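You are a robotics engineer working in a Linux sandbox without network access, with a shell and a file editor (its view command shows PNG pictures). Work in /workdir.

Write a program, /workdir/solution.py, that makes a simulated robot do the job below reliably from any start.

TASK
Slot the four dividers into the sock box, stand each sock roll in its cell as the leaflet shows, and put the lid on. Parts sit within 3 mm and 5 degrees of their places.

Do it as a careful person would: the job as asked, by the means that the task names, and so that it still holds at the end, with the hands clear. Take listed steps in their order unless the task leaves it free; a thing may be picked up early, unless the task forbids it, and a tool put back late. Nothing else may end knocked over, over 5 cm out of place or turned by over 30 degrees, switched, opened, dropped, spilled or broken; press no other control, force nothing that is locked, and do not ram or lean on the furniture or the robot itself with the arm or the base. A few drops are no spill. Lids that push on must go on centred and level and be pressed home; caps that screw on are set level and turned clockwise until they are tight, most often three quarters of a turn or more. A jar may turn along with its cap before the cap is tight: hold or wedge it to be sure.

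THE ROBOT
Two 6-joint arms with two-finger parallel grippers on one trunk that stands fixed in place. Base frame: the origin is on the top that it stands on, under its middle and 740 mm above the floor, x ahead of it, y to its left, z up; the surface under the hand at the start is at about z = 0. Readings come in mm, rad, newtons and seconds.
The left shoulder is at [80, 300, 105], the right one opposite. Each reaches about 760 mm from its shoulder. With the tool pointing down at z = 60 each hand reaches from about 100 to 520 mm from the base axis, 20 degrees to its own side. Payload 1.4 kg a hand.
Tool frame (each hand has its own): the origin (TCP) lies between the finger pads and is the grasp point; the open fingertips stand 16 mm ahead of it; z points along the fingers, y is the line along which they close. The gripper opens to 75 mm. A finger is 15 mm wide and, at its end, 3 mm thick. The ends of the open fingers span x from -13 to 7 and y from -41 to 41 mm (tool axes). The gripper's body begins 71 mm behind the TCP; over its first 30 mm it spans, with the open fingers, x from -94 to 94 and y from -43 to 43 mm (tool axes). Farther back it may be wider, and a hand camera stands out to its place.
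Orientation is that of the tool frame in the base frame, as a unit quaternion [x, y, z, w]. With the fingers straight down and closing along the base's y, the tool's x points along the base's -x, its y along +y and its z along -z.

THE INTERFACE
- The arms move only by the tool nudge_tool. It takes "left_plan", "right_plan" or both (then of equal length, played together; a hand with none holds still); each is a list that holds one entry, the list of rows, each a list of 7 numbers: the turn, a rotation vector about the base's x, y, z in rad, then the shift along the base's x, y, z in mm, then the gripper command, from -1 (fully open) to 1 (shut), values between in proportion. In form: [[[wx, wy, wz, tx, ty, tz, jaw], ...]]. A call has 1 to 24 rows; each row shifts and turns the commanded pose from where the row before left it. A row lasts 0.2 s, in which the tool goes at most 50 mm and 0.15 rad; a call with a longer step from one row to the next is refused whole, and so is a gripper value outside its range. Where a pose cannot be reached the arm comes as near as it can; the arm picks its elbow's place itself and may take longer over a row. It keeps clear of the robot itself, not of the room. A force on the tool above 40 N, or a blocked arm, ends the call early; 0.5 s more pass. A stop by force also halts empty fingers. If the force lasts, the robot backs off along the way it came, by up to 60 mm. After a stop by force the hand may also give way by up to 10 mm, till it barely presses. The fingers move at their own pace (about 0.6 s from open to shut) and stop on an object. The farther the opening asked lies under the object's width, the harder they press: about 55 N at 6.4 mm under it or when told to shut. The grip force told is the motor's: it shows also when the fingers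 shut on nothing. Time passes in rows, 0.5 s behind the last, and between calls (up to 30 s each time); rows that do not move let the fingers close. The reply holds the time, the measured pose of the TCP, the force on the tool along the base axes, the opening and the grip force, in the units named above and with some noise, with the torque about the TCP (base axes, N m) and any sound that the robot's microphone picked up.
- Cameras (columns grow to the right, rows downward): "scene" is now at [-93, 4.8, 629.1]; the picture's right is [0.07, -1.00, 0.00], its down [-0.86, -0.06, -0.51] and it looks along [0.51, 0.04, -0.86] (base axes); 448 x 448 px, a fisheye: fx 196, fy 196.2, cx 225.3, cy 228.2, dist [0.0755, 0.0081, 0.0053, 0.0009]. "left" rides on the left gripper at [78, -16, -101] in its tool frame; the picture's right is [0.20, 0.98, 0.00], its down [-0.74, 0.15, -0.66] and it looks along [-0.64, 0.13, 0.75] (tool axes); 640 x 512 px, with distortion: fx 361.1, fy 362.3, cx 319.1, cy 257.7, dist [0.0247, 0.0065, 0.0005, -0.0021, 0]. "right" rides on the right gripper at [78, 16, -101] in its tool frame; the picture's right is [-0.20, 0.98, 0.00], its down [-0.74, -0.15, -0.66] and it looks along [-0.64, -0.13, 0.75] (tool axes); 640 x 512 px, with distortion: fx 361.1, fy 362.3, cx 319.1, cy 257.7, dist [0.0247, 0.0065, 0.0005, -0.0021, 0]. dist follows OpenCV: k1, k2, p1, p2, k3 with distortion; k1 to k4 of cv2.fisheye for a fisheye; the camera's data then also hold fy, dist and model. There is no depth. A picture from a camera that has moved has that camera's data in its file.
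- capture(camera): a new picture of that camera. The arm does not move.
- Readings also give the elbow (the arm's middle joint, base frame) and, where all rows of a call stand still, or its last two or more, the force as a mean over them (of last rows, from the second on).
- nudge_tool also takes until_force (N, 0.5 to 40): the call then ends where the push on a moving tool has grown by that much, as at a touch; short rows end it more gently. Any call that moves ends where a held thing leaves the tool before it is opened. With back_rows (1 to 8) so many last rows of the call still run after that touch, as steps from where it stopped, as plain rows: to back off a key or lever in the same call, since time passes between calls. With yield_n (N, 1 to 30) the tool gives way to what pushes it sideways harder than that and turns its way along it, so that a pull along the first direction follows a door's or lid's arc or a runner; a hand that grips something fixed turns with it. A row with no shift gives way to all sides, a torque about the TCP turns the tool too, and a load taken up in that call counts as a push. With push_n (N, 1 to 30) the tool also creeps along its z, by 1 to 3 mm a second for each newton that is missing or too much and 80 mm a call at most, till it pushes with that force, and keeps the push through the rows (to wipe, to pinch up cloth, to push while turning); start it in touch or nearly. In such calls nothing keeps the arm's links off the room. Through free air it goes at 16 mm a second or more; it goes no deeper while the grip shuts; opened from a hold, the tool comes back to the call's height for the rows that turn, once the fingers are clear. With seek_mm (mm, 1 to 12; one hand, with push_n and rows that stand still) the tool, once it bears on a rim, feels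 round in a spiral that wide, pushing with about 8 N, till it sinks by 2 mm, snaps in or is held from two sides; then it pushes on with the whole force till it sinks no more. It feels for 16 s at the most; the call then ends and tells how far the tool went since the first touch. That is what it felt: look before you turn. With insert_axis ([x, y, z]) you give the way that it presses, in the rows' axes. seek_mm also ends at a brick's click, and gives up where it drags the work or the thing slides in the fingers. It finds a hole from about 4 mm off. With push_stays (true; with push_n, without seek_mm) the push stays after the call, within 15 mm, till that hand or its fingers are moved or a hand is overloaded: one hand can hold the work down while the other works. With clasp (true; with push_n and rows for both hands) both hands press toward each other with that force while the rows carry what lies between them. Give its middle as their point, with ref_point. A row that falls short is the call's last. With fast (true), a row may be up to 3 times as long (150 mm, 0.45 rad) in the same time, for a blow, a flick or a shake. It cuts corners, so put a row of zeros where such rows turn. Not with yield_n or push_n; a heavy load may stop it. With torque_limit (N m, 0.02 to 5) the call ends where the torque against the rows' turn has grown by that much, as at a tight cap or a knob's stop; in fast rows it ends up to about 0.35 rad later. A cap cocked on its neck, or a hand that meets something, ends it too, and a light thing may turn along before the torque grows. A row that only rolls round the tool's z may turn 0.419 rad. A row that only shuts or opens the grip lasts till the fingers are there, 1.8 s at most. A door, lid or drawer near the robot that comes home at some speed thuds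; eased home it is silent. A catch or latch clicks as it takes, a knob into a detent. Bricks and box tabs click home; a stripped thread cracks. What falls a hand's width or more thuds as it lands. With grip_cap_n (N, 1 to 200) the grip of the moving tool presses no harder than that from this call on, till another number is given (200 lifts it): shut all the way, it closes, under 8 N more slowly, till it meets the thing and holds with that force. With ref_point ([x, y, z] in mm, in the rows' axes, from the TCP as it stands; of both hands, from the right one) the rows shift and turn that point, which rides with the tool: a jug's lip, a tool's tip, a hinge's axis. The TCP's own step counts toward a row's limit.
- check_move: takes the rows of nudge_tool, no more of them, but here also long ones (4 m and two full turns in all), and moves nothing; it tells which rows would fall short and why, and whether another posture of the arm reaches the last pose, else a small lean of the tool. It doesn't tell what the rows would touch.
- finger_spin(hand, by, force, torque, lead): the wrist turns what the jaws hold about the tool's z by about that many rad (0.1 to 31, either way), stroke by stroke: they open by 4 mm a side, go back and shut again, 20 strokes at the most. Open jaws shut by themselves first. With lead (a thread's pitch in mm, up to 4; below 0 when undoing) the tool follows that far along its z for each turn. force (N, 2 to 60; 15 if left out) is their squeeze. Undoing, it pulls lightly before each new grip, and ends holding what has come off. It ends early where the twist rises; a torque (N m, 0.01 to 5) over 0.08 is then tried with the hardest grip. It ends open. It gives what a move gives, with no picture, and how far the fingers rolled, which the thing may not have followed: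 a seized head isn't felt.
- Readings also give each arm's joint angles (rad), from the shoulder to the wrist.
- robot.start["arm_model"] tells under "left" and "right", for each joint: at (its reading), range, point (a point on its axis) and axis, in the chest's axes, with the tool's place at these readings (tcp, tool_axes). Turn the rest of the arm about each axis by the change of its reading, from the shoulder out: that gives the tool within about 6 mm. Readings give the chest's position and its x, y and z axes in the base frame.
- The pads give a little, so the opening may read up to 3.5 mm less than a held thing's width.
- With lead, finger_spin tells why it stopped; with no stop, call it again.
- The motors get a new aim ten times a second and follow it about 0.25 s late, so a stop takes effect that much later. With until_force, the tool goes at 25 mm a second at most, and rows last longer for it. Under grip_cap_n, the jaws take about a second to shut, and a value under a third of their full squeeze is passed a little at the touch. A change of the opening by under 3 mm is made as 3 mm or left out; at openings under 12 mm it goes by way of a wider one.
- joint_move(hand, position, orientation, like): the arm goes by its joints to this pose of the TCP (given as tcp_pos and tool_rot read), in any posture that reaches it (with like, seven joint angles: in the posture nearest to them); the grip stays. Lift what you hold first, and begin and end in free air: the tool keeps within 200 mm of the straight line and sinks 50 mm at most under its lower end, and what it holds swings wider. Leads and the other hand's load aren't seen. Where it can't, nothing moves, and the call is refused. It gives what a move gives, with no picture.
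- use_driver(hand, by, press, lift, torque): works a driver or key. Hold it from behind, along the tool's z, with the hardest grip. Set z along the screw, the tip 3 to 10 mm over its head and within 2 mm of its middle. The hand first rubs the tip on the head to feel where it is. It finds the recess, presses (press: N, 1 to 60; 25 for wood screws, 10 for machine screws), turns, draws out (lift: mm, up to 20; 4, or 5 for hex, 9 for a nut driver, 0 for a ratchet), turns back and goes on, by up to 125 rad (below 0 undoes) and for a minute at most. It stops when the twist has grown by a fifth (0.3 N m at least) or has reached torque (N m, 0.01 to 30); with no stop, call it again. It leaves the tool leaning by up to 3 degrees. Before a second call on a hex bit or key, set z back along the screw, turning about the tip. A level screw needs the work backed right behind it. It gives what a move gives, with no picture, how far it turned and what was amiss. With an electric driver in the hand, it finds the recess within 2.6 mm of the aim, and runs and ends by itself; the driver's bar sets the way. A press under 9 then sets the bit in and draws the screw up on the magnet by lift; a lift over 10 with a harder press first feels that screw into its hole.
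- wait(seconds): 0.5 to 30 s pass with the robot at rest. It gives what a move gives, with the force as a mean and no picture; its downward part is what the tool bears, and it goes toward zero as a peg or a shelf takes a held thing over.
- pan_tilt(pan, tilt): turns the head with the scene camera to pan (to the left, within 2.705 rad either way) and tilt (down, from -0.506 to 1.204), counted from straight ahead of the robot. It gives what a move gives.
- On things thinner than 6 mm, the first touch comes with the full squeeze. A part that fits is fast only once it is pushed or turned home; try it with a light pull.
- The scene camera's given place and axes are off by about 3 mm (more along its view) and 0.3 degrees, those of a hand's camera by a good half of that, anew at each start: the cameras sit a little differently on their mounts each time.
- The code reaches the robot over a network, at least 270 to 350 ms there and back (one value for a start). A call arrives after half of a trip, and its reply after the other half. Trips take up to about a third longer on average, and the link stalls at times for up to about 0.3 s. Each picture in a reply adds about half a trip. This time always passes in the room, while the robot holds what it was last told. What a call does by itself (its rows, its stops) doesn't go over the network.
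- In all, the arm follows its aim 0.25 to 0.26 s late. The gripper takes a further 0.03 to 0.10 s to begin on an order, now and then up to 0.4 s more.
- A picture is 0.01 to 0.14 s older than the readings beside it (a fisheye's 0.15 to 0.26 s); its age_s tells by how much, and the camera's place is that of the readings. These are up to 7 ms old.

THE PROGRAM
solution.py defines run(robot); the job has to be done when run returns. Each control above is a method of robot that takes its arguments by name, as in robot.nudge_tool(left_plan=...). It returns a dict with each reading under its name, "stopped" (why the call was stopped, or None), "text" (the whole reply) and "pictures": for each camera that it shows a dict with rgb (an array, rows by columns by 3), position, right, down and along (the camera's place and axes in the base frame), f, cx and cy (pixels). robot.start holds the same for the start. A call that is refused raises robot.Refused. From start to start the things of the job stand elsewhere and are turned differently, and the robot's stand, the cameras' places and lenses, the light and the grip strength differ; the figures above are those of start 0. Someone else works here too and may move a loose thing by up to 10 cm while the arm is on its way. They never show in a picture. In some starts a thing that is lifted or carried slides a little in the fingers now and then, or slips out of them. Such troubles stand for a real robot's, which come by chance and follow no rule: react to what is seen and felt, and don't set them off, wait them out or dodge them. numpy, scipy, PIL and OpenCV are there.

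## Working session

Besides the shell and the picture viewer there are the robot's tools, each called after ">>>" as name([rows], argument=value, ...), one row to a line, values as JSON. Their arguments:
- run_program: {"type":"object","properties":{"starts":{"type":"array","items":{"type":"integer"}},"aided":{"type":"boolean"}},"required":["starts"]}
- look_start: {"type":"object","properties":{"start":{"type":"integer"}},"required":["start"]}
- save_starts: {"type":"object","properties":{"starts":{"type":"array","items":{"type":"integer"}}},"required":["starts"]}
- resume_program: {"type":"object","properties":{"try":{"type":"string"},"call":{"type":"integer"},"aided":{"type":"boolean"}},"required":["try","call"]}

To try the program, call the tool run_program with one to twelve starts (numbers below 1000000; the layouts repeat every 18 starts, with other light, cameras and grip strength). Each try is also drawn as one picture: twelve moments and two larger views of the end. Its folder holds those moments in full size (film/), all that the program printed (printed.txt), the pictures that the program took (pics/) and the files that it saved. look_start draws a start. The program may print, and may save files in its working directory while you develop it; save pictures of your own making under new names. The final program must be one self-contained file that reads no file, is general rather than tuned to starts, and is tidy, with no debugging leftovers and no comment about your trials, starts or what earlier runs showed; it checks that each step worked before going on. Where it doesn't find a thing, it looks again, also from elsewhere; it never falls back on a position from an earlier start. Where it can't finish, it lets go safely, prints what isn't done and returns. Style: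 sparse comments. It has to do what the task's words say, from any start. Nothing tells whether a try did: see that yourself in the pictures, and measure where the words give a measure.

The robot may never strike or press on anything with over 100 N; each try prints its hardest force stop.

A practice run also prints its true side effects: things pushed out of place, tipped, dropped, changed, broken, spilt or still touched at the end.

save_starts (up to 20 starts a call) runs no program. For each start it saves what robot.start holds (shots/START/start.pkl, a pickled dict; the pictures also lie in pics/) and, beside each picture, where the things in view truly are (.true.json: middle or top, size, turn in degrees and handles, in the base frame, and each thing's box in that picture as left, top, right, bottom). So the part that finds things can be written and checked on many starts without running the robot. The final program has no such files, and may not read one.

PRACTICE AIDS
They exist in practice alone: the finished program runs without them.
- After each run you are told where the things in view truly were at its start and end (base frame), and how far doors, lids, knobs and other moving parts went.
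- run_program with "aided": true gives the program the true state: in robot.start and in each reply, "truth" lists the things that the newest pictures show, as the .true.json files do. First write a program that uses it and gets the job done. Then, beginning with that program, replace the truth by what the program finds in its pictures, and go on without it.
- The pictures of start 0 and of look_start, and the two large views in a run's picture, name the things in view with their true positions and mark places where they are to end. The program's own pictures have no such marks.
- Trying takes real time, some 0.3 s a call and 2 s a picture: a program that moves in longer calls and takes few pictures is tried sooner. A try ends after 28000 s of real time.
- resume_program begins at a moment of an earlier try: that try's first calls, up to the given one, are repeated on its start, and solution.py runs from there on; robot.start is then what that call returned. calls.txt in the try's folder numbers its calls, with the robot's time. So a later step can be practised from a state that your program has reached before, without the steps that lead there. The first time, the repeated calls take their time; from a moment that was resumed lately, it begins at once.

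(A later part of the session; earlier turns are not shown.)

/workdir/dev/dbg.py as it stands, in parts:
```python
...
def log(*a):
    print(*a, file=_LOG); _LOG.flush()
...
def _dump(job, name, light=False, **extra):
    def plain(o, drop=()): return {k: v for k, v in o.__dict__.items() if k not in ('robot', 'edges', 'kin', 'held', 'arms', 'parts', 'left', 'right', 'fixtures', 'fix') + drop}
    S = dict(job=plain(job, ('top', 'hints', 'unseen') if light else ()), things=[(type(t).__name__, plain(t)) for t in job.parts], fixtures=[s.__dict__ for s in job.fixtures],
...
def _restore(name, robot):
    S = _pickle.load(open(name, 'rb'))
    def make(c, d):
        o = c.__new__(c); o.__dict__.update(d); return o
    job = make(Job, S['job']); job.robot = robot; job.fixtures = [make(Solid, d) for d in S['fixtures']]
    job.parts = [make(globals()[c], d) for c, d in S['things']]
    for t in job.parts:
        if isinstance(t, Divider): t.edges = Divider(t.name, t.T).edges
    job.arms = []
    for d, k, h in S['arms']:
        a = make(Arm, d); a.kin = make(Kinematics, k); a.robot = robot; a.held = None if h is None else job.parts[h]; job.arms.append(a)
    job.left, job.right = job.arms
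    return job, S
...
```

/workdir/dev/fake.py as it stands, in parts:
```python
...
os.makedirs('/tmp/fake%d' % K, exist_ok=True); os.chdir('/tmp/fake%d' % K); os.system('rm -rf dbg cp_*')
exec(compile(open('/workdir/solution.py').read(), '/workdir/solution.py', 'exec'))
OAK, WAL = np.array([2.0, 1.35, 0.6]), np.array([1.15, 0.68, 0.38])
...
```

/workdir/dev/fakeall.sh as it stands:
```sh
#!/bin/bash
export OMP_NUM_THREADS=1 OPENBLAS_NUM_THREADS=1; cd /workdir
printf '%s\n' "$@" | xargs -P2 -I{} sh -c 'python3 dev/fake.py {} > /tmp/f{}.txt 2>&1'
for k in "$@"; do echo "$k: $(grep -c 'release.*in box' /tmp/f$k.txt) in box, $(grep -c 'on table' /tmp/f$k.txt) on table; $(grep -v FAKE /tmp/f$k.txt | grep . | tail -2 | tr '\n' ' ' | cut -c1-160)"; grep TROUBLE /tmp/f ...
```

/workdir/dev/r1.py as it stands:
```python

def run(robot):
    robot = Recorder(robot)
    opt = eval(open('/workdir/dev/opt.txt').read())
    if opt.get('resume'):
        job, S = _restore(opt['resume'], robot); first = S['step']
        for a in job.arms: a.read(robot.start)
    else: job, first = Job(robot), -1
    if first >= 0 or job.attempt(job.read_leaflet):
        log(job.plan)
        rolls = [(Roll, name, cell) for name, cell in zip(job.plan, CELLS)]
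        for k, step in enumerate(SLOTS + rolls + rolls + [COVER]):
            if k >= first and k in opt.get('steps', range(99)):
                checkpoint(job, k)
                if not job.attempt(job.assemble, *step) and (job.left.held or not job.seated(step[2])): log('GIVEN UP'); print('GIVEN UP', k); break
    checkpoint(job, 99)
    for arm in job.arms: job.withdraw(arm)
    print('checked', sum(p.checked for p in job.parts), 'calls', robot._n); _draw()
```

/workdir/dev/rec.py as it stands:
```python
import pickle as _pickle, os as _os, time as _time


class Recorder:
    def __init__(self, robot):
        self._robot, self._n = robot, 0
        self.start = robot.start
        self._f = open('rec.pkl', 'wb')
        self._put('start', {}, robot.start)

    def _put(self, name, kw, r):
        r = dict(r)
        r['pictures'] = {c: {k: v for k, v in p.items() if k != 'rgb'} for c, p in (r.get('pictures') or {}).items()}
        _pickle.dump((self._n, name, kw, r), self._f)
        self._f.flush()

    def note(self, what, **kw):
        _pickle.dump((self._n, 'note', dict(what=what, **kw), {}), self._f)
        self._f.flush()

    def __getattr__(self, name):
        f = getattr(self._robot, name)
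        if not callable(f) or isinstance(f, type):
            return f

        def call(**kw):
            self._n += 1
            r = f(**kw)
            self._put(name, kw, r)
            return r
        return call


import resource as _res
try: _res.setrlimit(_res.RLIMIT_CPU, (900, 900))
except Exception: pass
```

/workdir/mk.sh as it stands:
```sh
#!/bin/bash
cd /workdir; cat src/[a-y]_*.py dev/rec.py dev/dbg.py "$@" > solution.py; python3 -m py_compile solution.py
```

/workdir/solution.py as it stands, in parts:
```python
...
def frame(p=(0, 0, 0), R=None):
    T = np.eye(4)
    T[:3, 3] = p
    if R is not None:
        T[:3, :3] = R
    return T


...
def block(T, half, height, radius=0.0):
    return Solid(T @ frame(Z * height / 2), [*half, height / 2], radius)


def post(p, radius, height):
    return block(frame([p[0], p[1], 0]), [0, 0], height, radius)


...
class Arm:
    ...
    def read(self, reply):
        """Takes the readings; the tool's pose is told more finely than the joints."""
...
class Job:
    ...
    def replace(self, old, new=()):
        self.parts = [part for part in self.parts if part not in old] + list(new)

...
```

```bash
cd /workdir && ls runs | tail -4 && cp solution.py old/solution_028.py && cp -r src old/src_028 && cat dev/opt.txt && ./mk.sh dev/r1.py && tail -3 solution.py
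```

```text
026_start36
027_start51
028_start63
028_start64
{}
    checkpoint(job, 99)
    for arm in job.arms: job.withdraw(arm)
    print('checked', sum(p.checked for p in job.parts), 'calls', robot._n); _draw()
```

View /workdir/runs/028_start64/film.png

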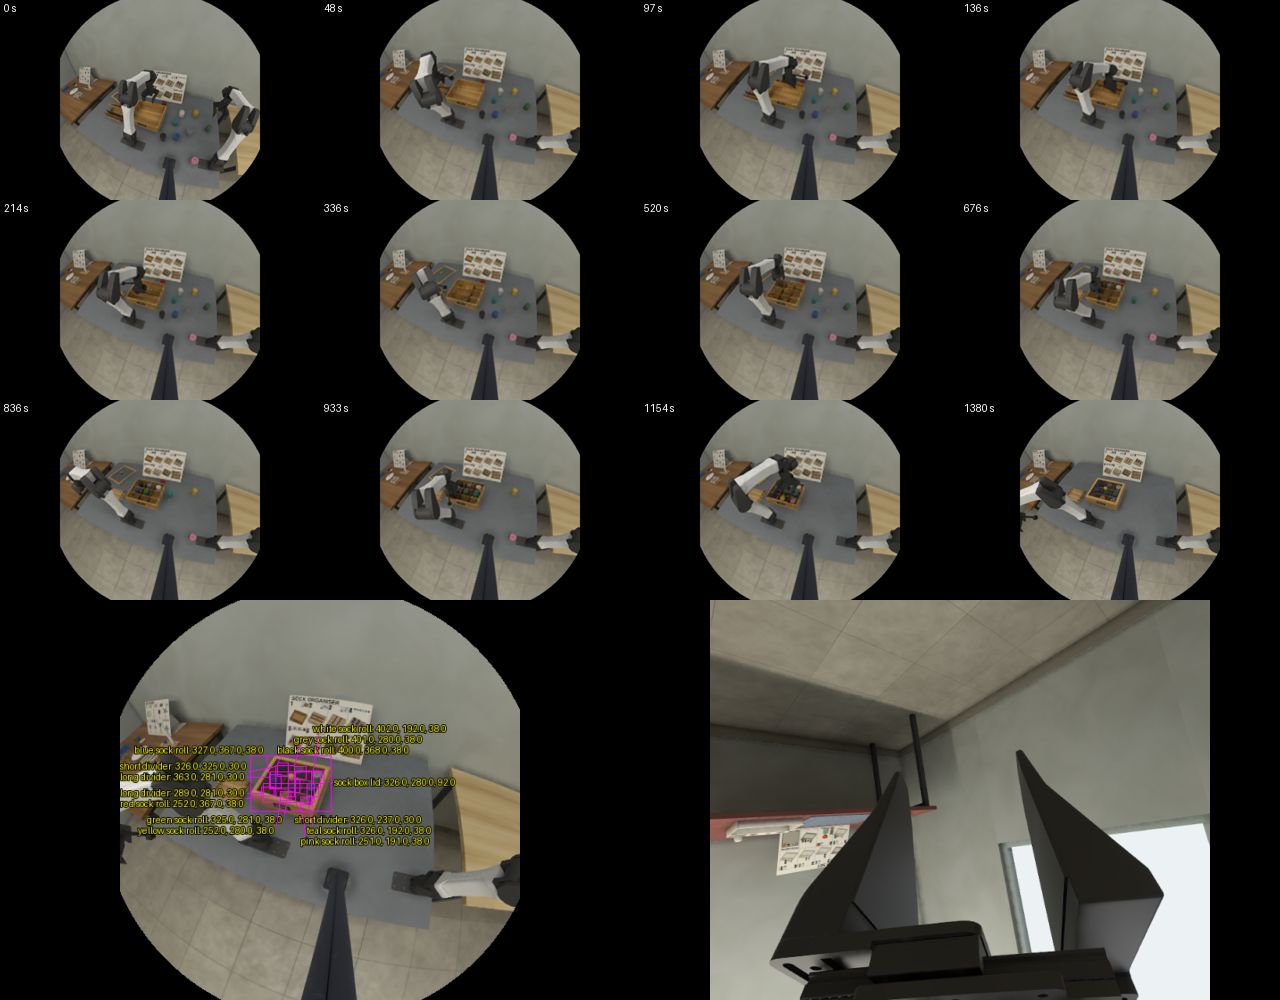

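>>> run_program(starts=[51,41,52,53,34,56,46,50], aided=true)

```text
start 51: the program crashed; ended at 30 s after 8 calls; force stops 0; side effects: none; picture: runs/029_start51/film.png
truly, at the start (base frame, mm): long divider middle [157.0, 405.0, 24.0], turned -86.0 degrees; short divider middle [194.0, 390.0, 32.0], turned -90.0 degrees; long divider middle [336.0, 369.0, 24.0], turned -91.0 degrees; short divider middle [228.0, 390.0, 32.0], turned -90.0 degrees; black sock roll middle [296.0, -205.0, 32.0], turned -151.0 degrees; grey sock roll middle [606.0, -298.0, 32.0], turned 142.0 degrees; white sock roll middle [316.0, -321.0, 32.0], turned 142.0 degrees; blue sock roll middle [460.0, -338.0, 32.0], turned 119.0 degrees; green sock roll middle [460.0, -131.0, 32.0], turned 101.0 degrees; teal sock roll middle [243.0, -108.0, 32.0], turned 99.0 degrees; red sock roll middle [503.0, 113.0, 32.0], turned 26.0 degrees; yellow sock roll middle [26.0, -136.0, 32.0], turned 26.0 degrees; pink sock roll middle [159.0, 70.0, 32.0], turned 161.0 degrees; sock box lid middle [527.0, 430.0, 18.0], turned 100.0 degrees; sock box middle [325.0, 80.0, 40.0], turned -90.0 degrees; leaflet middle [674.0, 20.0, 133.0], turned -90.0 degrees
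truly, at the end (base frame, mm): long divider middle [157.0, 405.0, 24.0], turned -86.0 degrees; short divider middle [194.0, 390.0, 32.0], turned -90.0 degrees; long divider middle [336.0, 369.0, 24.0], turned -91.0 degrees; short divider middle [228.0, 390.0, 32.0], turned -90.0 degrees; black sock roll middle [296.0, -205.0, 32.0], turned -151.0 degrees; grey sock roll middle [606.0, -298.0, 32.0], turned 142.0 degrees; white sock roll middle [316.0, -321.0, 32.0], turned 142.0 degrees; blue sock roll middle [460.0, -338.0, 32.0], turned 119.0 degrees; green sock roll middle [460.0, -131.0, 32.0], turned 101.0 degrees; teal sock roll middle [243.0, -108.0, 32.0], turned 99.0 degrees; yellow sock roll middle [26.0, -136.0, 32.0], turned 26.0 degrees; pink sock roll middle [159.0, 70.0, 32.0], turned 161.0 degrees; sock box lid middle [527.0, 430.0, 18.0], turned 100.0 degrees; sock box middle [325.0, 80.0, 40.0], turned -90.0 degrees; leaflet middle [674.0, 20.0, 133.0], turned -90.0 degrees
Setback: Can't pickle <class '<run_path>.Solid'>: import of module '<run_path>' failed
Traceback (most recent call last):
  File "solution.py", line 1524, in attempt
    step(*args)
    ~~~~^^^^^^^
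  File "solution.py", line 1146, in read_leaflet
    self.calibrate(self.left)
    ~~~~~~~~~~~~~~^^^^^^^^^^^
  File "solution.py", line 1140, in calibrate
    self.view(arm, P, np.arctan2(*(P - arm.kin.base)[1::-1]) + turn * DEG, need_box=True)
    ~~~~~~~~~^^^^^^^^^^^^^^^^^^^^^^^^^^^^^^^^^^^^^^^^^^^^^^^^^^^^^^^^^^^^^^^^^^^^^^^^^^^^
  File "solution.py", line 1131, in view
    return self.look(arm, need_box)
           ~~~~~~~~~^^^^^^^^^^^^^^^
  File "solution.py", line 1635, in _dbg_look
    _dump(self, 'dbg/%03d.pkl' % n, True, tag=tag, hand=arm.name)
    ~~~~~^^^^^^^^^^^^^^^^^^^^^^^^^^^^^^^^^^^^^^^^^^^^^^^^^^^^^^^^
  File "solution.py", line 1595, in _dump
    _pickle.dump(S, open(name, 'wb'))
    ~~~~~~~~~~~~^^^^^^^^^^^^^^^^^^^^^
_pickle.PicklingError: Can't pickle <class '<run_path>.Solid'>: import of module '<run_path>' failed

During handling of the above exception, another exception occurred:

Traceback (most recent call last):
  File "solution.py", line 1697, in run
    if first >= 0 or job.attempt(job.read_leaflet):
                     ~~~~~~~~~~~^^^^^^^^^^^^^^^^^^
  File "solution.py", line 1527, in attempt
    self.complain(trouble)
    ~~~~~~~~~~~~~^^^^^^^^^
  File "solution.py", line 1678, in _dbg_complain
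    _complain(self, t); _draw(); _dump(self, 'dbg/trouble_%03d.pkl_' % self.robot._n)
                                 ~~~~~^^^^^^^^^^^^^^^^^^^^^^^^^^^^^^^^^^^^^^^^^^^^^^^
  File "solution.py", line 1595, in _dump
    _pickle.dump(S, open(name, 'wb'))
    ~~~~~~~~~~~~^^^^^^^^^^^^^^^^^^^^^
_pickle.PicklingError: Can't pickle <class '<run_path>.Solid'>: import of module '<run_path>' failed

start 41: the program crashed; ended at 29 s after 8 calls; force stops 0; side effects: none; picture: runs/029_start41/film.png
truly, at the start (base frame, mm): long divider middle [132.0, 479.0, 24.0], turned -103.0 degrees; short divider middle [194.0, 490.0, 32.0], turned -90.0 degrees; long divider middle [373.0, 509.0, 24.0], turned -86.0 degrees; short divider middle [228.0, 490.0, 32.0], turned -90.0 degrees; black sock roll middle [490.0, 12.0, 32.0], turned 55.0 degrees; grey sock roll middle [324.0, -44.0, 32.0], turned 80.0 degrees; white sock roll middle [512.0, 174.0, 32.0], turned 68.0 degrees; blue sock roll middle [146.0, -34.0, 32.0], turned -108.0 degrees; green sock roll middle [383.0, -206.0, 32.0], turned -154.0 degrees; teal sock roll middle [331.0, -125.0, 32.0], turned 62.0 degrees; red sock roll middle [484.0, -106.0, 32.0], turned 32.0 degrees; yellow sock roll middle [59.0, 156.0, 32.0], turned -88.0 degrees; pink sock roll middle [463.0, -284.0, 32.0], turned 171.0 degrees; sock box lid middle [556.0, 549.0, 18.0], turned 10.0 degrees; sock box middle [325.0, 180.0, 40.0], turned -90.0 degrees; leaflet middle [674.0, 120.0, 133.0], turned -90.0 degrees
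truly, at the end (base frame, mm): short divider middle [194.0, 490.0, 32.0], turned -90.0 degrees; long divider middle [373.0, 509.0, 24.0], turned -86.0 degrees; short divider middle [228.0, 490.0, 32.0], turned -90.0 degrees; black sock roll middle [490.0, 12.0, 32.0], turned 55.0 degrees; grey sock roll middle [324.0, -44.0, 32.0], turned 80.0 degrees; white sock roll middle [512.0, 174.0, 32.0], turned 68.0 degrees; blue sock roll middle [146.0, -34.0, 32.0], turned -108.0 degrees; green sock roll middle [383.0, -206.0, 32.0], turned -154.0 degrees; teal sock roll middle [331.0, -125.0, 32.0], turned 62.0 degrees; red sock roll middle [484.0, -106.0, 32.0], turned 32.0 degrees; yellow sock roll middle [59.0, 156.0, 32.0], turned -88.0 degrees; pink sock roll middle [463.0, -284.0, 32.0], turned 171.0 degrees; sock box lid middle [556.0, 549.0, 18.0], turned 10.0 degrees; sock box middle [325.0, 180.0, 40.0], turned -90.0 degrees; leaflet middle [674.0, 120.0, 133.0], turned -90.0 degrees
Setback: Can't pickle <class '<run_path>.Solid'>: import of module '<run_path>' failed
Traceback (most recent call last):
  File "solution.py", line 1524, in attempt
    step(*args)
    ~~~~^^^^^^^
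  File "solution.py", line 1146, in read_leaflet
    self.calibrate(self.left)
    ~~~~~~~~~~~~~~^^^^^^^^^^^
  File "solution.py", line 1140, in calibrate
    self.view(arm, P, np.arctan2(*(P - arm.kin.base)[1::-1]) + turn * DEG, need_box=True)
    ~~~~~~~~~^^^^^^^^^^^^^^^^^^^^^^^^^^^^^^^^^^^^^^^^^^^^^^^^^^^^^^^^^^^^^^^^^^^^^^^^^^^^
  File "solution.py", line 1131, in view
    return self.look(arm, need_box)
           ~~~~~~~~~^^^^^^^^^^^^^^^
  File "solution.py", line 1635, in _dbg_look
    _dump(self, 'dbg/%03d.pkl' % n, True, tag=tag, hand=arm.name)
    ~~~~~^^^^^^^^^^^^^^^^^^^^^^^^^^^^^^^^^^^^^^^^^^^^^^^^^^^^^^^^
  File "solution.py", line 1595, in _dump
    _pickle.dump(S, open(name, 'wb'))
    ~~~~~~~~~~~~^^^^^^^^^^^^^^^^^^^^^
_pickle.PicklingError: Can't pickle <class '<run_path>.Solid'>: import of module '<run_path>' failed

During handling of the above exception, another exception occurred:

Traceback (most recent call last):
  File "solution.py", line 1697, in run
    if first >= 0 or job.attempt(job.read_leaflet):
                     ~~~~~~~~~~~^^^^^^^^^^^^^^^^^^
  File "solution.py", line 1527, in attempt
    self.complain(trouble)
    ~~~~~~~~~~~~~^^^^^^^^^
  File "solution.py", line 1678, in _dbg_complain
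    _complain(self, t); _draw(); _dump(self, 'dbg/trouble_%03d.pkl_' % self.robot._n)
                                 ~~~~~^^^^^^^^^^^^^^^^^^^^^^^^^^^^^^^^^^^^^^^^^^^^^^^
  File "solution.py", line 1595, in _dump
    _pickle.dump(S, open(name, 'wb'))
    ~~~~~~~~~~~~^^^^^^^^^^^^^^^^^^^^^
_pickle.PicklingError: Can't pickle <class '<run_path>.Solid'>: import of module '<run_path>' failed

start 52: the program crashed; ended at 29 s after 8 calls; force stops 0; side effects: none; picture: runs/029_start52/film.png
truly, at the start (base frame, mm): long divider middle [532.0, 444.0, 32.0], turned -135.0 degrees; short divider middle [484.0, 492.0, 32.0], turned -135.0 degrees; long divider middle [613.0, 428.0, 24.0], turned -119.0 degrees; short divider middle [508.0, 468.0, 32.0], turned -135.0 degrees; black sock roll middle [108.0, 87.0, 32.0], turned -92.0 degrees; grey sock roll middle [-61.0, -71.0, 32.0], turned -18.0 degrees; white sock roll middle [288.0, -30.0, 32.0], turned 155.0 degrees; blue sock roll middle [364.0, -90.0, 32.0], turned -143.0 degrees; green sock roll middle [221.0, -79.0, 32.0], turned 65.0 degrees; teal sock roll middle [201.0, -198.0, 32.0], turned 18.0 degrees; red sock roll middle [565.0, 136.0, 32.0], turned -159.0 degrees; yellow sock roll middle [20.0, 169.0, 32.0], turned 74.0 degrees; pink sock roll middle [123.0, -160.0, 32.0], turned 179.0 degrees; sock box lid middle [783.0, 250.0, 18.0], turned -20.0 degrees; leaflet middle [498.0, -181.0, 133.0], turned -134.0 degrees; sock box middle [357.0, 180.0, 40.0], turned -135.0 degrees
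truly, at the end (base frame, mm): long divider middle [532.0, 444.0, 32.0], turned -135.0 degrees; short divider middle [484.0, 492.0, 32.0], turned -135.0 degrees; long divider middle [613.0, 428.0, 24.0], turned -119.0 degrees; short divider middle [508.0, 468.0, 32.0], turned -135.0 degrees; black sock roll middle [108.0, 87.0, 32.0], turned -92.0 degrees; grey sock roll middle [-61.0, -71.0, 32.0], turned -18.0 degrees; white sock roll middle [288.0, -30.0, 32.0], turned 155.0 degrees; blue sock roll middle [364.0, -90.0, 32.0], turned -143.0 degrees; green sock roll middle [221.0, -79.0, 32.0], turned 65.0 degrees; teal sock roll middle [201.0, -198.0, 32.0], turned 18.0 degrees; red sock roll middle [565.0, 136.0, 32.0], turned -159.0 degrees; yellow sock roll middle [20.0, 169.0, 32.0], turned 74.0 degrees; pink sock roll middle [123.0, -160.0, 32.0], turned 179.0 degrees; sock box lid middle [783.0, 250.0, 18.0], turned -20.0 degrees; sock box middle [357.0, 180.0, 40.0], turned -135.0 degrees
Setback: Can't pickle <class '<run_path>.Solid'>: import of module '<run_path>' failed
Traceback (most recent call last):
  File "solution.py", line 1524, in attempt
    step(*args)
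    ~~~~^^^^^^^
  File "solution.py", line 1146, in read_leaflet
    self.calibrate(self.left)
    ~~~~~~~~~~~~~~^^^^^^^^^^^
  File "solution.py", line 1140, in calibrate
    self.view(arm, P, np.arctan2(*(P - arm.kin.base)[1::-1]) + turn * DEG, need_box=True)
    ~~~~~~~~~^^^^^^^^^^^^^^^^^^^^^^^^^^^^^^^^^^^^^^^^^^^^^^^^^^^^^^^^^^^^^^^^^^^^^^^^^^^^
  File "solution.py", line 1131, in view
    return self.look(arm, need_box)
           ~~~~~~~~~^^^^^^^^^^^^^^^
  File "solution.py", line 1635, in _dbg_look
    _dump(self, 'dbg/%03d.pkl' % n, True, tag=tag, hand=arm.name)
    ~~~~~^^^^^^^^^^^^^^^^^^^^^^^^^^^^^^^^^^^^^^^^^^^^^^^^^^^^^^^^
  File "solution.py", line 1595, in _dump
    _pickle.dump(S, open(name, 'wb'))
    ~~~~~~~~~~~~^^^^^^^^^^^^^^^^^^^^^
_pickle.PicklingError: Can't pickle <class '<run_path>.Solid'>: import of module '<run_path>' failed

During handling of the above exception, another exception occurred:

Traceback (most recent call last):
  File "solution.py", line 1697, in run
    if first >= 0 or job.attempt(job.read_leaflet):
                     ~~~~~~~~~~~^^^^^^^^^^^^^^^^^^
  File "solution.py", line 1527, in attempt
    self.complain(trouble)
    ~~~~~~~~~~~~~^^^^^^^^^
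  File "solution.py", line 1678, in _dbg_complain
    _complain(self, t); _draw(); _dump(self, 'dbg/trouble_%03d.pkl_' % self.robot._n)
                                 ~~~~~^^^^^^^^^^^^^^^^^^^^^^^^^^^^^^^^^^^^^^^^^^^^^^^
  File "solution.py", line 1595, in _dump
    _pickle.dump(S, open(name, 'wb'))
    ~~~~~~~~~~~~^^^^^^^^^^^^^^^^^^^^^
_pickle.PicklingError: Can't pickle <class '<run_path>.Solid'>: import of module '<run_path>' failed

start 53: the program crashed; ended at 29 s after 8 calls; force stops 0; side effects: none; picture: runs/029_start53/film.png
truly, at the start (base frame, mm): long divider middle [262.0, 580.0, 32.0], turned -90.0 degrees; short divider middle [194.0, 590.0, 32.0], turned -90.0 degrees; long divider middle [327.0, 594.0, 24.0], turned -91.0 degrees; short divider middle [228.0, 590.0, 32.0], turned -90.0 degrees; black sock roll middle [296.0, -39.0, 32.0], turned -79.0 degrees; grey sock roll middle [218.0, -90.0, 32.0], turned 119.0 degrees; white sock roll middle [502.0, 199.0, 32.0], turned -99.0 degrees; blue sock roll middle [370.0, -199.0, 32.0], turned -148.0 degrees; green sock roll middle [493.0, -82.0, 32.0], turned -79.0 degrees; teal sock roll middle [267.0, 93.0, 32.0], turned 153.0 degrees; red sock roll middle [385.0, 24.0, 32.0], turned -103.0 degrees; yellow sock roll middle [145.0, 239.0, 32.0], turned 23.0 degrees; pink sock roll middle [80.0, 97.0, 32.0], turned -115.0 degrees; sock box lid middle [490.0, 688.0, 18.0], turned -83.0 degrees; sock box middle [325.0, 280.0, 40.0], turned -90.0 degrees; leaflet middle [667.0, 194.0, 133.0], turned -92.0 degrees
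truly, at the end (base frame, mm): long divider middle [262.0, 580.0, 32.0], turned -90.0 degrees; short divider middle [194.0, 590.0, 32.0], turned -90.0 degrees; long divider middle [327.0, 594.0, 24.0], turned -91.0 degrees; short divider middle [228.0, 590.0, 32.0], turned -90.0 degrees; black sock roll middle [296.0, -39.0, 32.0], turned -79.0 degrees; grey sock roll middle [218.0, -90.0, 32.0], turned 119.0 degrees; white sock roll middle [502.0, 199.0, 32.0], turned -99.0 degrees; blue sock roll middle [370.0, -199.0, 32.0], turned -148.0 degrees; green sock roll middle [493.0, -82.0, 32.0], turned -79.0 degrees; teal sock roll middle [267.0, 93.0, 32.0], turned 153.0 degrees; red sock roll middle [385.0, 24.0, 32.0], turned -103.0 degrees; yellow sock roll middle [145.0, 239.0, 32.0], turned 23.0 degrees; pink sock roll middle [80.0, 97.0, 32.0], turned -115.0 degrees; sock box lid middle [490.0, 688.0, 18.0], turned -83.0 degrees; sock box middle [325.0, 280.0, 40.0], turned -90.0 degrees
Setback: Can't pickle <class '<run_path>.Solid'>: import of module '<run_path>' failed
Traceback (most recent call last):
  File "solution.py", line 1524, in attempt
    step(*args)
    ~~~~^^^^^^^
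  File "solution.py", line 1146, in read_leaflet
    self.calibrate(self.left)
    ~~~~~~~~~~~~~~^^^^^^^^^^^
  File "solution.py", line 1140, in calibrate
    self.view(arm, P, np.arctan2(*(P - arm.kin.base)[1::-1]) + turn * DEG, need_box=True)
    ~~~~~~~~~^^^^^^^^^^^^^^^^^^^^^^^^^^^^^^^^^^^^^^^^^^^^^^^^^^^^^^^^^^^^^^^^^^^^^^^^^^^^
  File "solution.py", line 1131, in view
    return self.look(arm, need_box)
           ~~~~~~~~~^^^^^^^^^^^^^^^
  File "solution.py", line 1635, in _dbg_look
    _dump(self, 'dbg/%03d.pkl' % n, True, tag=tag, hand=arm.name)
    ~~~~~^^^^^^^^^^^^^^^^^^^^^^^^^^^^^^^^^^^^^^^^^^^^^^^^^^^^^^^^
  File "solution.py", line 1595, in _dump
    _pickle.dump(S, open(name, 'wb'))
    ~~~~~~~~~~~~^^^^^^^^^^^^^^^^^^^^^
_pickle.PicklingError: Can't pickle <class '<run_path>.Solid'>: import of module '<run_path>' failed

During handling of the above exception, another exception occurred:

Traceback (most recent call last):
  File "solution.py", line 1697, in run
    if first >= 0 or job.attempt(job.read_leaflet):
                     ~~~~~~~~~~~^^^^^^^^^^^^^^^^^^
  File "solution.py", line 1527, in attempt
    self.complain(trouble)
    ~~~~~~~~~~~~~^^^^^^^^^
  File "solution.py", line 1678, in _dbg_complain
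    _complain(self, t); _draw(); _dump(self, 'dbg/trouble_%03d.pkl_' % self.robot._n)
                                 ~~~~~^^^^^^^^^^^^^^^^^^^^^^^^^^^^^^^^^^^^^^^^^^^^^^^
  File "solution.py", line 1595, in _dump
    _pickle.dump(S, open(name, 'wb'))
    ~~~~~~~~~~~~^^^^^^^^^^^^^^^^^^^^^
_pickle.PicklingError: Can't pickle <class '<run_path>.Solid'>: import of module '<run_path>' failed

start 34: the program crashed; ended at 29 s after 8 calls; force stops 0; side effects: none; picture: runs/029_start34/film.png
truly, at the start (base frame, mm): long divider middle [532.0, 444.0, 32.0], turned -135.0 degrees; short divider middle [484.0, 492.0, 32.0], turned -135.0 degrees; long divider middle [613.0, 428.0, 24.0], turned -119.0 degrees; short divider middle [508.0, 468.0, 32.0], turned -135.0 degrees; black sock roll middle [108.0, 87.0, 32.0], turned -92.0 degrees; grey sock roll middle [-61.0, -71.0, 32.0], turned -18.0 degrees; white sock roll middle [288.0, -30.0, 32.0], turned 155.0 degrees; blue sock roll middle [364.0, -90.0, 32.0], turned -143.0 degrees; green sock roll middle [221.0, -79.0, 32.0], turned 65.0 degrees; teal sock roll middle [201.0, -198.0, 32.0], turned 18.0 degrees; red sock roll middle [565.0, 136.0, 32.0], turned -159.0 degrees; yellow sock roll middle [20.0, 169.0, 32.0], turned 74.0 degrees; pink sock roll middle [123.0, -160.0, 32.0], turned 179.0 degrees; sock box lid middle [783.0, 250.0, 18.0], turned -20.0 degrees; leaflet middle [498.0, -181.0, 133.0], turned -134.0 degrees; sock box middle [357.0, 180.0, 40.0], turned -135.0 degrees
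truly, at the end (base frame, mm): long divider middle [532.0, 444.0, 32.0], turned -135.0 degrees; short divider middle [484.0, 492.0, 32.0], turned -135.0 degrees; long divider middle [613.0, 428.0, 24.0], turned -119.0 degrees; short divider middle [508.0, 468.0, 32.0], turned -135.0 degrees; black sock roll middle [108.0, 87.0, 32.0], turned -92.0 degrees; grey sock roll middle [-61.0, -71.0, 32.0], turned -18.0 degrees; white sock roll middle [288.0, -30.0, 32.0], turned 155.0 degrees; blue sock roll middle [364.0, -90.0, 32.0], turned -143.0 degrees; green sock roll middle [221.0, -79.0, 32.0], turned 65.0 degrees; teal sock roll middle [201.0, -198.0, 32.0], turned 18.0 degrees; red sock roll middle [565.0, 136.0, 32.0], turned -159.0 degrees; yellow sock roll middle [20.0, 169.0, 32.0], turned 74.0 degrees; pink sock roll middle [123.0, -160.0, 32.0], turned 179.0 degrees; sock box lid middle [783.0, 250.0, 18.0], turned -20.0 degrees; sock box middle [357.0, 180.0, 40.0], turned -135.0 degrees
Setback: Can't pickle <class '<run_path>.Solid'>: import of module '<run_path>' failed
Traceback (most recent call last):
  File "solution.py", line 1524, in attempt
    step(*args)
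    ~~~~^^^^^^^
  File "solution.py", line 1146, in read_leaflet
    self.calibrate(self.left)
    ~~~~~~~~~~~~~~^^^^^^^^^^^
  File "solution.py", line 1140, in calibrate
    self.view(arm, P, np.arctan2(*(P - arm.kin.base)[1::-1]) + turn * DEG, need_box=True)
    ~~~~~~~~~^^^^^^^^^^^^^^^^^^^^^^^^^^^^^^^^^^^^^^^^^^^^^^^^^^^^^^^^^^^^^^^^^^^^^^^^^^^^
  File "solution.py", line 1131, in view
    return self.look(arm, need_box)
           ~~~~~~~~~^^^^^^^^^^^^^^^
  File "solution.py", line 1635, in _dbg_look
    _dump(self, 'dbg/%03d.pkl' % n, True, tag=tag, hand=arm.name)
    ~~~~~^^^^^^^^^^^^^^^^^^^^^^^^^^^^^^^^^^^^^^^^^^^^^^^^^^^^^^^^
  File "solution.py", line 1595, in _dump
    _pickle.dump(S, open(name, 'wb'))
    ~~~~~~~~~~~~^^^^^^^^^^^^^^^^^^^^^
_pickle.PicklingError: Can't pickle <class '<run_path>.Solid'>: import of module '<run_path>' failed

During handling of the above exception, another exception occurred:

Traceback (most recent call last):
  File "solution.py", line 1697, in run
    if first >= 0 or job.attempt(job.read_leaflet):
                     ~~~~~~~~~~~^^^^^^^^^^^^^^^^^^
  File "solution.py", line 1527, in attempt
    self.complain(trouble)
    ~~~~~~~~~~~~~^^^^^^^^^
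  File "solution.py", line 1678, in _dbg_complain
    _complain(self, t); _draw(); _dump(self, 'dbg/trouble_%03d.pkl_' % self.robot._n)
                                 ~~~~~^^^^^^^^^^^^^^^^^^^^^^^^^^^^^^^^^^^^^^^^^^^^^^^
  File "solution.py", line 1595, in _dump
    _pickle.dump(S, open(name, 'wb'))
    ~~~~~~~~~~~~^^^^^^^^^^^^^^^^^^^^^
_pickle.PicklingError: Can't pickle <class '<run_path>.Solid'>: import of module '<run_path>' failed

start 56: the program crashed; ended at 28 s after 8 calls; force stops 0; side effects: none; picture: runs/029_start56/film.png
truly, at the start (base frame, mm): long divider middle [329.0, 642.0, 24.0], turned -87.0 degrees; short divider middle [194.0, 590.0, 32.0], turned -90.0 degrees; long divider middle [296.0, 590.0, 32.0], turned -90.0 degrees; short divider middle [228.0, 590.0, 32.0], turned -90.0 degrees; black sock roll middle [126.0, 54.0, 32.0], turned 146.0 degrees; grey sock roll middle [48.0, -146.0, 32.0], turned 95.0 degrees; white sock roll middle [360.0, 61.0, 32.0], turned 29.0 degrees; blue sock roll middle [440.0, -52.0, 32.0], turned -151.0 degrees; green sock roll middle [454.0, 94.0, 32.0], turned 84.0 degrees; teal sock roll middle [488.0, 24.0, 32.0], turned -102.0 degrees; red sock roll middle [283.0, -167.0, 32.0], turned 86.0 degrees; yellow sock roll middle [114.0, 172.0, 32.0], turned -163.0 degrees; pink sock roll middle [452.0, -188.0, 32.0], turned 161.0 degrees; sock box lid middle [498.0, 611.0, 18.0], turned 85.0 degrees; sock box middle [325.0, 280.0, 40.0], turned -90.0 degrees; leaflet middle [665.0, 238.0, 133.0], turned -90.0 degrees
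truly, at the end (base frame, mm): long divider middle [329.0, 642.0, 24.0], turned -87.0 degrees; short divider middle [194.0, 590.0, 32.0], turned -90.0 degrees; long divider middle [296.0, 590.0, 32.0], turned -90.0 degrees; short divider middle [228.0, 590.0, 32.0], turned -90.0 degrees; black sock roll middle [126.0, 54.0, 32.0], turned 146.0 degrees; grey sock roll middle [48.0, -146.0, 32.0], turned 95.0 degrees; white sock roll middle [360.0, 61.0, 32.0], turned 29.0 degrees; blue sock roll middle [440.0, -52.0, 32.0], turned -151.0 degrees; green sock roll middle [454.0, 94.0, 32.0], turned 84.0 degrees; teal sock roll middle [488.0, 24.0, 32.0], turned -102.0 degrees; red sock roll middle [283.0, -167.0, 32.0], turned 86.0 degrees; yellow sock roll middle [114.0, 172.0, 32.0], turned -163.0 degrees; pink sock roll middle [452.0, -188.0, 32.0], turned 161.0 degrees; sock box lid middle [498.0, 611.0, 18.0], turned 85.0 degrees; sock box middle [325.0, 280.0, 40.0], turned -90.0 degrees; leaflet middle [665.0, 238.0, 133.0], turned -90.0 degrees
Setback: Can't pickle <class '<run_path>.Solid'>: import of module '<run_path>' failed
Traceback (most recent call last):
  File "solution.py", line 1524, in attempt
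    step(*args)
    ~~~~^^^^^^^
  File "solution.py", line 1146, in read_leaflet
    self.calibrate(self.left)
    ~~~~~~~~~~~~~~^^^^^^^^^^^
  File "solution.py", line 1140, in calibrate
    self.view(arm, P, np.arctan2(*(P - arm.kin.base)[1::-1]) + turn * DEG, need_box=True)
    ~~~~~~~~~^^^^^^^^^^^^^^^^^^^^^^^^^^^^^^^^^^^^^^^^^^^^^^^^^^^^^^^^^^^^^^^^^^^^^^^^^^^^
  File "solution.py", line 1131, in view
    return self.look(arm, need_box)
           ~~~~~~~~~^^^^^^^^^^^^^^^
  File "solution.py", line 1635, in _dbg_look
    _dump(self, 'dbg/%03d.pkl' % n, True, tag=tag, hand=arm.name)
    ~~~~~^^^^^^^^^^^^^^^^^^^^^^^^^^^^^^^^^^^^^^^^^^^^^^^^^^^^^^^^
  File "solution.py", line 1595, in _dump
    _pickle.dump(S, open(name, 'wb'))
    ~~~~~~~~~~~~^^^^^^^^^^^^^^^^^^^^^
_pickle.PicklingError: Can't pickle <class '<run_path>.Solid'>: import of module '<run_path>' failed

During handling of the above exception, another exception occurred:

Traceback (most recent call last):
  File "solution.py", line 1697, in run
    if first >= 0 or job.attempt(job.read_leaflet):
                     ~~~~~~~~~~~^^^^^^^^^^^^^^^^^^
  File "solution.py", line 1527, in attempt
    self.complain(trouble)
    ~~~~~~~~~~~~~^^^^^^^^^
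  File "solution.py", line 1678, in _dbg_complain
    _complain(self, t); _draw(); _dump(self, 'dbg/trouble_%03d.pkl_' % self.robot._n)
                                 ~~~~~^^^^^^^^^^^^^^^^^^^^^^^^^^^^^^^^^^^^^^^^^^^^^^^
  File "solution.py", line 1595, in _dump
    _pickle.dump(S, open(name, 'wb'))
    ~~~~~~~~~~~~^^^^^^^^^^^^^^^^^^^^^
_pickle.PicklingError: Can't pickle <class '<run_path>.Solid'>: import of module '<run_path>' failed

start 46: the program crashed; ended at 28 s after 8 calls; force stops 0; side effects: none; picture: runs/029_start46/film.png
truly, at the start (base frame, mm): long divider middle [330.0, 601.0, 24.0], turned -84.0 degrees; short divider middle [194.0, 590.0, 32.0], turned -90.0 degrees; long divider middle [296.0, 590.0, 32.0], turned -90.0 degrees; short divider middle [228.0, 590.0, 32.0], turned -90.0 degrees; black sock roll middle [172.0, 91.0, 32.0], turned 50.0 degrees; grey sock roll middle [272.0, -90.0, 32.0], turned 95.0 degrees; white sock roll middle [435.0, -2.0, 32.0], turned 104.0 degrees; blue sock roll middle [200.0, -3.0, 32.0], turned -44.0 degrees; green sock roll middle [348.0, -252.0, 32.0], turned 132.0 degrees; teal sock roll middle [332.0, 36.0, 32.0], turned 160.0 degrees; red sock roll middle [497.0, 181.0, 32.0], turned -23.0 degrees; yellow sock roll middle [474.0, -131.0, 32.0], turned -42.0 degrees; pink sock roll middle [63.0, -155.0, 32.0], turned 103.0 degrees; sock box lid middle [536.0, 694.0, 18.0], turned 162.0 degrees; sock box middle [325.0, 280.0, 40.0], turned -90.0 degrees; leaflet middle [675.0, 229.0, 133.0], turned -88.0 degrees
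truly, at the end (base frame, mm): long divider middle [330.0, 601.0, 24.0], turned -84.0 degrees; short divider middle [194.0, 590.0, 32.0], turned -90.0 degrees; long divider middle [296.0, 590.0, 32.0], turned -90.0 degrees; short divider middle [228.0, 590.0, 32.0], turned -90.0 degrees; black sock roll middle [172.0, 91.0, 32.0], turned 50.0 degrees; grey sock roll middle [272.0, -90.0, 32.0], turned 95.0 degrees; white sock roll middle [435.0, -2.0, 32.0], turned 104.0 degrees; blue sock roll middle [200.0, -3.0, 32.0], turned -44.0 degrees; green sock roll middle [348.0, -252.0, 32.0], turned 132.0 degrees; teal sock roll middle [332.0, 36.0, 32.0], turned 160.0 degrees; red sock roll middle [497.0, 181.0, 32.0], turned -23.0 degrees; yellow sock roll middle [474.0, -131.0, 32.0], turned -42.0 degrees; pink sock roll middle [63.0, -155.0, 32.0], turned 103.0 degrees; sock box lid middle [536.0, 694.0, 18.0], turned 162.0 degrees; sock box middle [325.0, 280.0, 40.0], turned -90.0 degrees
Setback: Can't pickle <class '<run_path>.Solid'>: import of module '<run_path>' failed
Traceback (most recent call last):
  File "solution.py", line 1524, in attempt
    step(*args)
    ~~~~^^^^^^^
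  File "solution.py", line 1146, in read_leaflet
    self.calibrate(self.left)
    ~~~~~~~~~~~~~~^^^^^^^^^^^
  File "solution.py", line 1140, in calibrate
    self.view(arm, P, np.arctan2(*(P - arm.kin.base)[1::-1]) + turn * DEG, need_box=True)
    ~~~~~~~~~^^^^^^^^^^^^^^^^^^^^^^^^^^^^^^^^^^^^^^^^^^^^^^^^^^^^^^^^^^^^^^^^^^^^^^^^^^^^
  File "solution.py", line 1131, in view
    return self.look(arm, need_box)
           ~~~~~~~~~^^^^^^^^^^^^^^^
  File "solution.py", line 1635, in _dbg_look
    _dump(self, 'dbg/%03d.pkl' % n, True, tag=tag, hand=arm.name)
    ~~~~~^^^^^^^^^^^^^^^^^^^^^^^^^^^^^^^^^^^^^^^^^^^^^^^^^^^^^^^^
  File "solution.py", line 1595, in _dump
    _pickle.dump(S, open(name, 'wb'))
    ~~~~~~~~~~~~^^^^^^^^^^^^^^^^^^^^^
_pickle.PicklingError: Can't pickle <class '<run_path>.Solid'>: import of module '<run_path>' failed

During handling of the above exception, another exception occurred:

Traceback (most recent call last):
  File "solution.py", line 1697, in run
    if first >= 0 or job.attempt(job.read_leaflet):
                     ~~~~~~~~~~~^^^^^^^^^^^^^^^^^^
  File "solution.py", line 1527, in attempt
    self.complain(trouble)
    ~~~~~~~~~~~~~^^^^^^^^^
  File "solution.py", line 1678, in _dbg_complain
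    _complain(self, t); _draw(); _dump(self, 'dbg/trouble_%03d.pkl_' % self.robot._n)
                                 ~~~~~^^^^^^^^^^^^^^^^^^^^^^^^^^^^^^^^^^^^^^^^^^^^^^^
  File "solution.py", line 1595, in _dump
    _pickle.dump(S, open(name, 'wb'))
    ~~~~~~~~~~~~^^^^^^^^^^^^^^^^^^^^^
_pickle.PicklingError: Can't pickle <class '<run_path>.Solid'>: import of module '<run_path>' failed

start 50: the program crashed; ended at 29 s after 8 calls; force stops 0; side effects: none; picture: runs/029_start50/film.png
truly, at the start (base frame, mm): long divider middle [262.0, 540.0, 32.0], turned -90.0 degrees; short divider middle [194.0, 540.0, 32.0], turned -90.0 degrees; long divider middle [304.0, 535.0, 32.0], turned -85.0 degrees; short divider middle [228.0, 540.0, 32.0], turned -90.0 degrees; black sock roll middle [76.0, -110.0, 32.0], turned -137.0 degrees; grey sock roll middle [108.0, 81.0, 32.0], turned 9.0 degrees; white sock roll middle [369.0, -121.0, 32.0], turned 33.0 degrees; blue sock roll middle [201.0, 4.0, 32.0], turned -144.0 degrees; green sock roll middle [487.0, -216.0, 32.0], turned -130.0 degrees; teal sock roll middle [387.0, -12.0, 32.0], turned -133.0 degrees; red sock roll middle [503.0, 192.0, 32.0], turned -5.0 degrees; yellow sock roll middle [204.0, -86.0, 32.0], turned -48.0 degrees; pink sock roll middle [482.0, 115.0, 32.0], turned 87.0 degrees; sock box lid middle [517.0, 628.0, 18.0], turned 34.0 degrees; sock box middle [325.0, 230.0, 40.0], turned -90.0 degrees; leaflet middle [660.0, 157.0, 133.0], turned -87.0 degrees
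truly, at the end (base frame, mm): long divider middle [262.0, 540.0, 32.0], turned -90.0 degrees; short divider middle [194.0, 540.0, 32.0], turned -90.0 degrees; long divider middle [304.0, 535.0, 32.0], turned -85.0 degrees; short divider middle [228.0, 540.0, 32.0], turned -90.0 degrees; black sock roll middle [76.0, -110.0, 32.0], turned -137.0 degrees; grey sock roll middle [108.0, 81.0, 32.0], turned 9.0 degrees; white sock roll middle [369.0, -121.0, 32.0], turned 33.0 degrees; blue sock roll middle [201.0, 4.0, 32.0], turned -144.0 degrees; green sock roll middle [487.0, -216.0, 32.0], turned -130.0 degrees; teal sock roll middle [387.0, -12.0, 32.0], turned -133.0 degrees; red sock roll middle [503.0, 192.0, 32.0], turned -5.0 degrees; yellow sock roll middle [204.0, -86.0, 32.0], turned -48.0 degrees; pink sock roll middle [482.0, 115.0, 32.0], turned 87.0 degrees; sock box lid middle [517.0, 628.0, 18.0], turned 34.0 degrees; sock box middle [325.0, 230.0, 40.0], turned -90.0 degrees
Setback: Can't pickle <class '<run_path>.Solid'>: import of module '<run_path>' failed
Traceback (most recent call last):
  File "solution.py", line 1524, in attempt
    step(*args)
    ~~~~^^^^^^^
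  File "solution.py", line 1146, in read_leaflet
    self.calibrate(self.left)
    ~~~~~~~~~~~~~~^^^^^^^^^^^
  File "solution.py", line 1140, in calibrate
    self.view(arm, P, np.arctan2(*(P - arm.kin.base)[1::-1]) + turn * DEG, need_box=True)
    ~~~~~~~~~^^^^^^^^^^^^^^^^^^^^^^^^^^^^^^^^^^^^^^^^^^^^^^^^^^^^^^^^^^^^^^^^^^^^^^^^^^^^
  File "solution.py", line 1131, in view
    return self.look(arm, need_box)
           ~~~~~~~~~^^^^^^^^^^^^^^^
  File "solution.py", line 1635, in _dbg_look
    _dump(self, 'dbg/%03d.pkl' % n, True, tag=tag, hand=arm.name)
    ~~~~~^^^^^^^^^^^^^^^^^^^^^^^^^^^^^^^^^^^^^^^^^^^^^^^^^^^^^^^^
  File "solution.py", line 1595, in _dump
    _pickle.dump(S, open(name, 'wb'))
    ~~~~~~~~~~~~^^^^^^^^^^^^^^^^^^^^^
_pickle.PicklingError: Can't pickle <class '<run_path>.Solid'>: import of module '<run_path>' failed

During handling of the above exception, another exception occurred:

Traceback (most recent call last):
  File "solution.py", line 1697, in run
    if first >= 0 or job.attempt(job.read_leaflet):
                     ~~~~~~~~~~~^^^^^^^^^^^^^^^^^^
  File "solution.py", line 1527, in attempt
    self.complain(trouble)
    ~~~~~~~~~~~~~^^^^^^^^^
  File "solution.py", line 1678, in _dbg_complain
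    _complain(self, t); _draw(); _dump(self, 'dbg/trouble_%03d.pkl_' % self.robot._n)
                                 ~~~~~^^^^^^^^^^^^^^^^^^^^^^^^^^^^^^^^^^^^^^^^^^^^^^^
  File "solution.py", line 1595, in _dump
    _pickle.dump(S, open(name, 'wb'))
    ~~~~~~~~~~~~^^^^^^^^^^^^^^^^^^^^^
_pickle.PicklingError: Can't pickle <class '<run_path>.Solid'>: import of module '<run_path>' failed
```

```bash
cd /workdir && python3 - <<'E'
s=open('dev/dbg.py').read()
s=s.replace("'fixtures', 'fix') + drop}","'fixtures', 'fix', 'stand') + drop}")
s=s.replace("    _pickle.dump(S, open(name, 'wb'))\n","    try: _pickle.dump(S, open(name, 'wb'))\n    except Exception as e: log('DUMP FAILED', e)\n")
s=s.replace("a.robot = robot; a.held","a.robot = robot; a.stand = [post(a.kin.base, 60, 130), block(frame(a.kin.base - Y * 50 * a.side), [42, 58], 45)]; a.held")
open('dev/dbg.py','w').write(s)
s=open('dev/fake.py').read()
s=s.replace("exec(compile(open('/workdir/solution.py').read(), '/workdir/solution.py', 'exec'))","import runpy; _G = runpy.run_path('/workdir/solution.py'); globals().update({k: v for k, v in _G.items() if not k.startswith('__')})")
open('dev/fake.py','w').write(s)
E
./mk.sh dev/r1.py && timeout 500 dev/fakeall.sh 7; grep -c "DUMP FAILED" /tmp/fake7/log.txt; rm -rf runs/029_*; df -h /workdir | tail -1
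```

```text
7: 14 in box, 0 on table; checked 14 calls 477 done 7 time 815 cpu 35 
0
/dev/vda        252G  4.9G   77G   7% /
```

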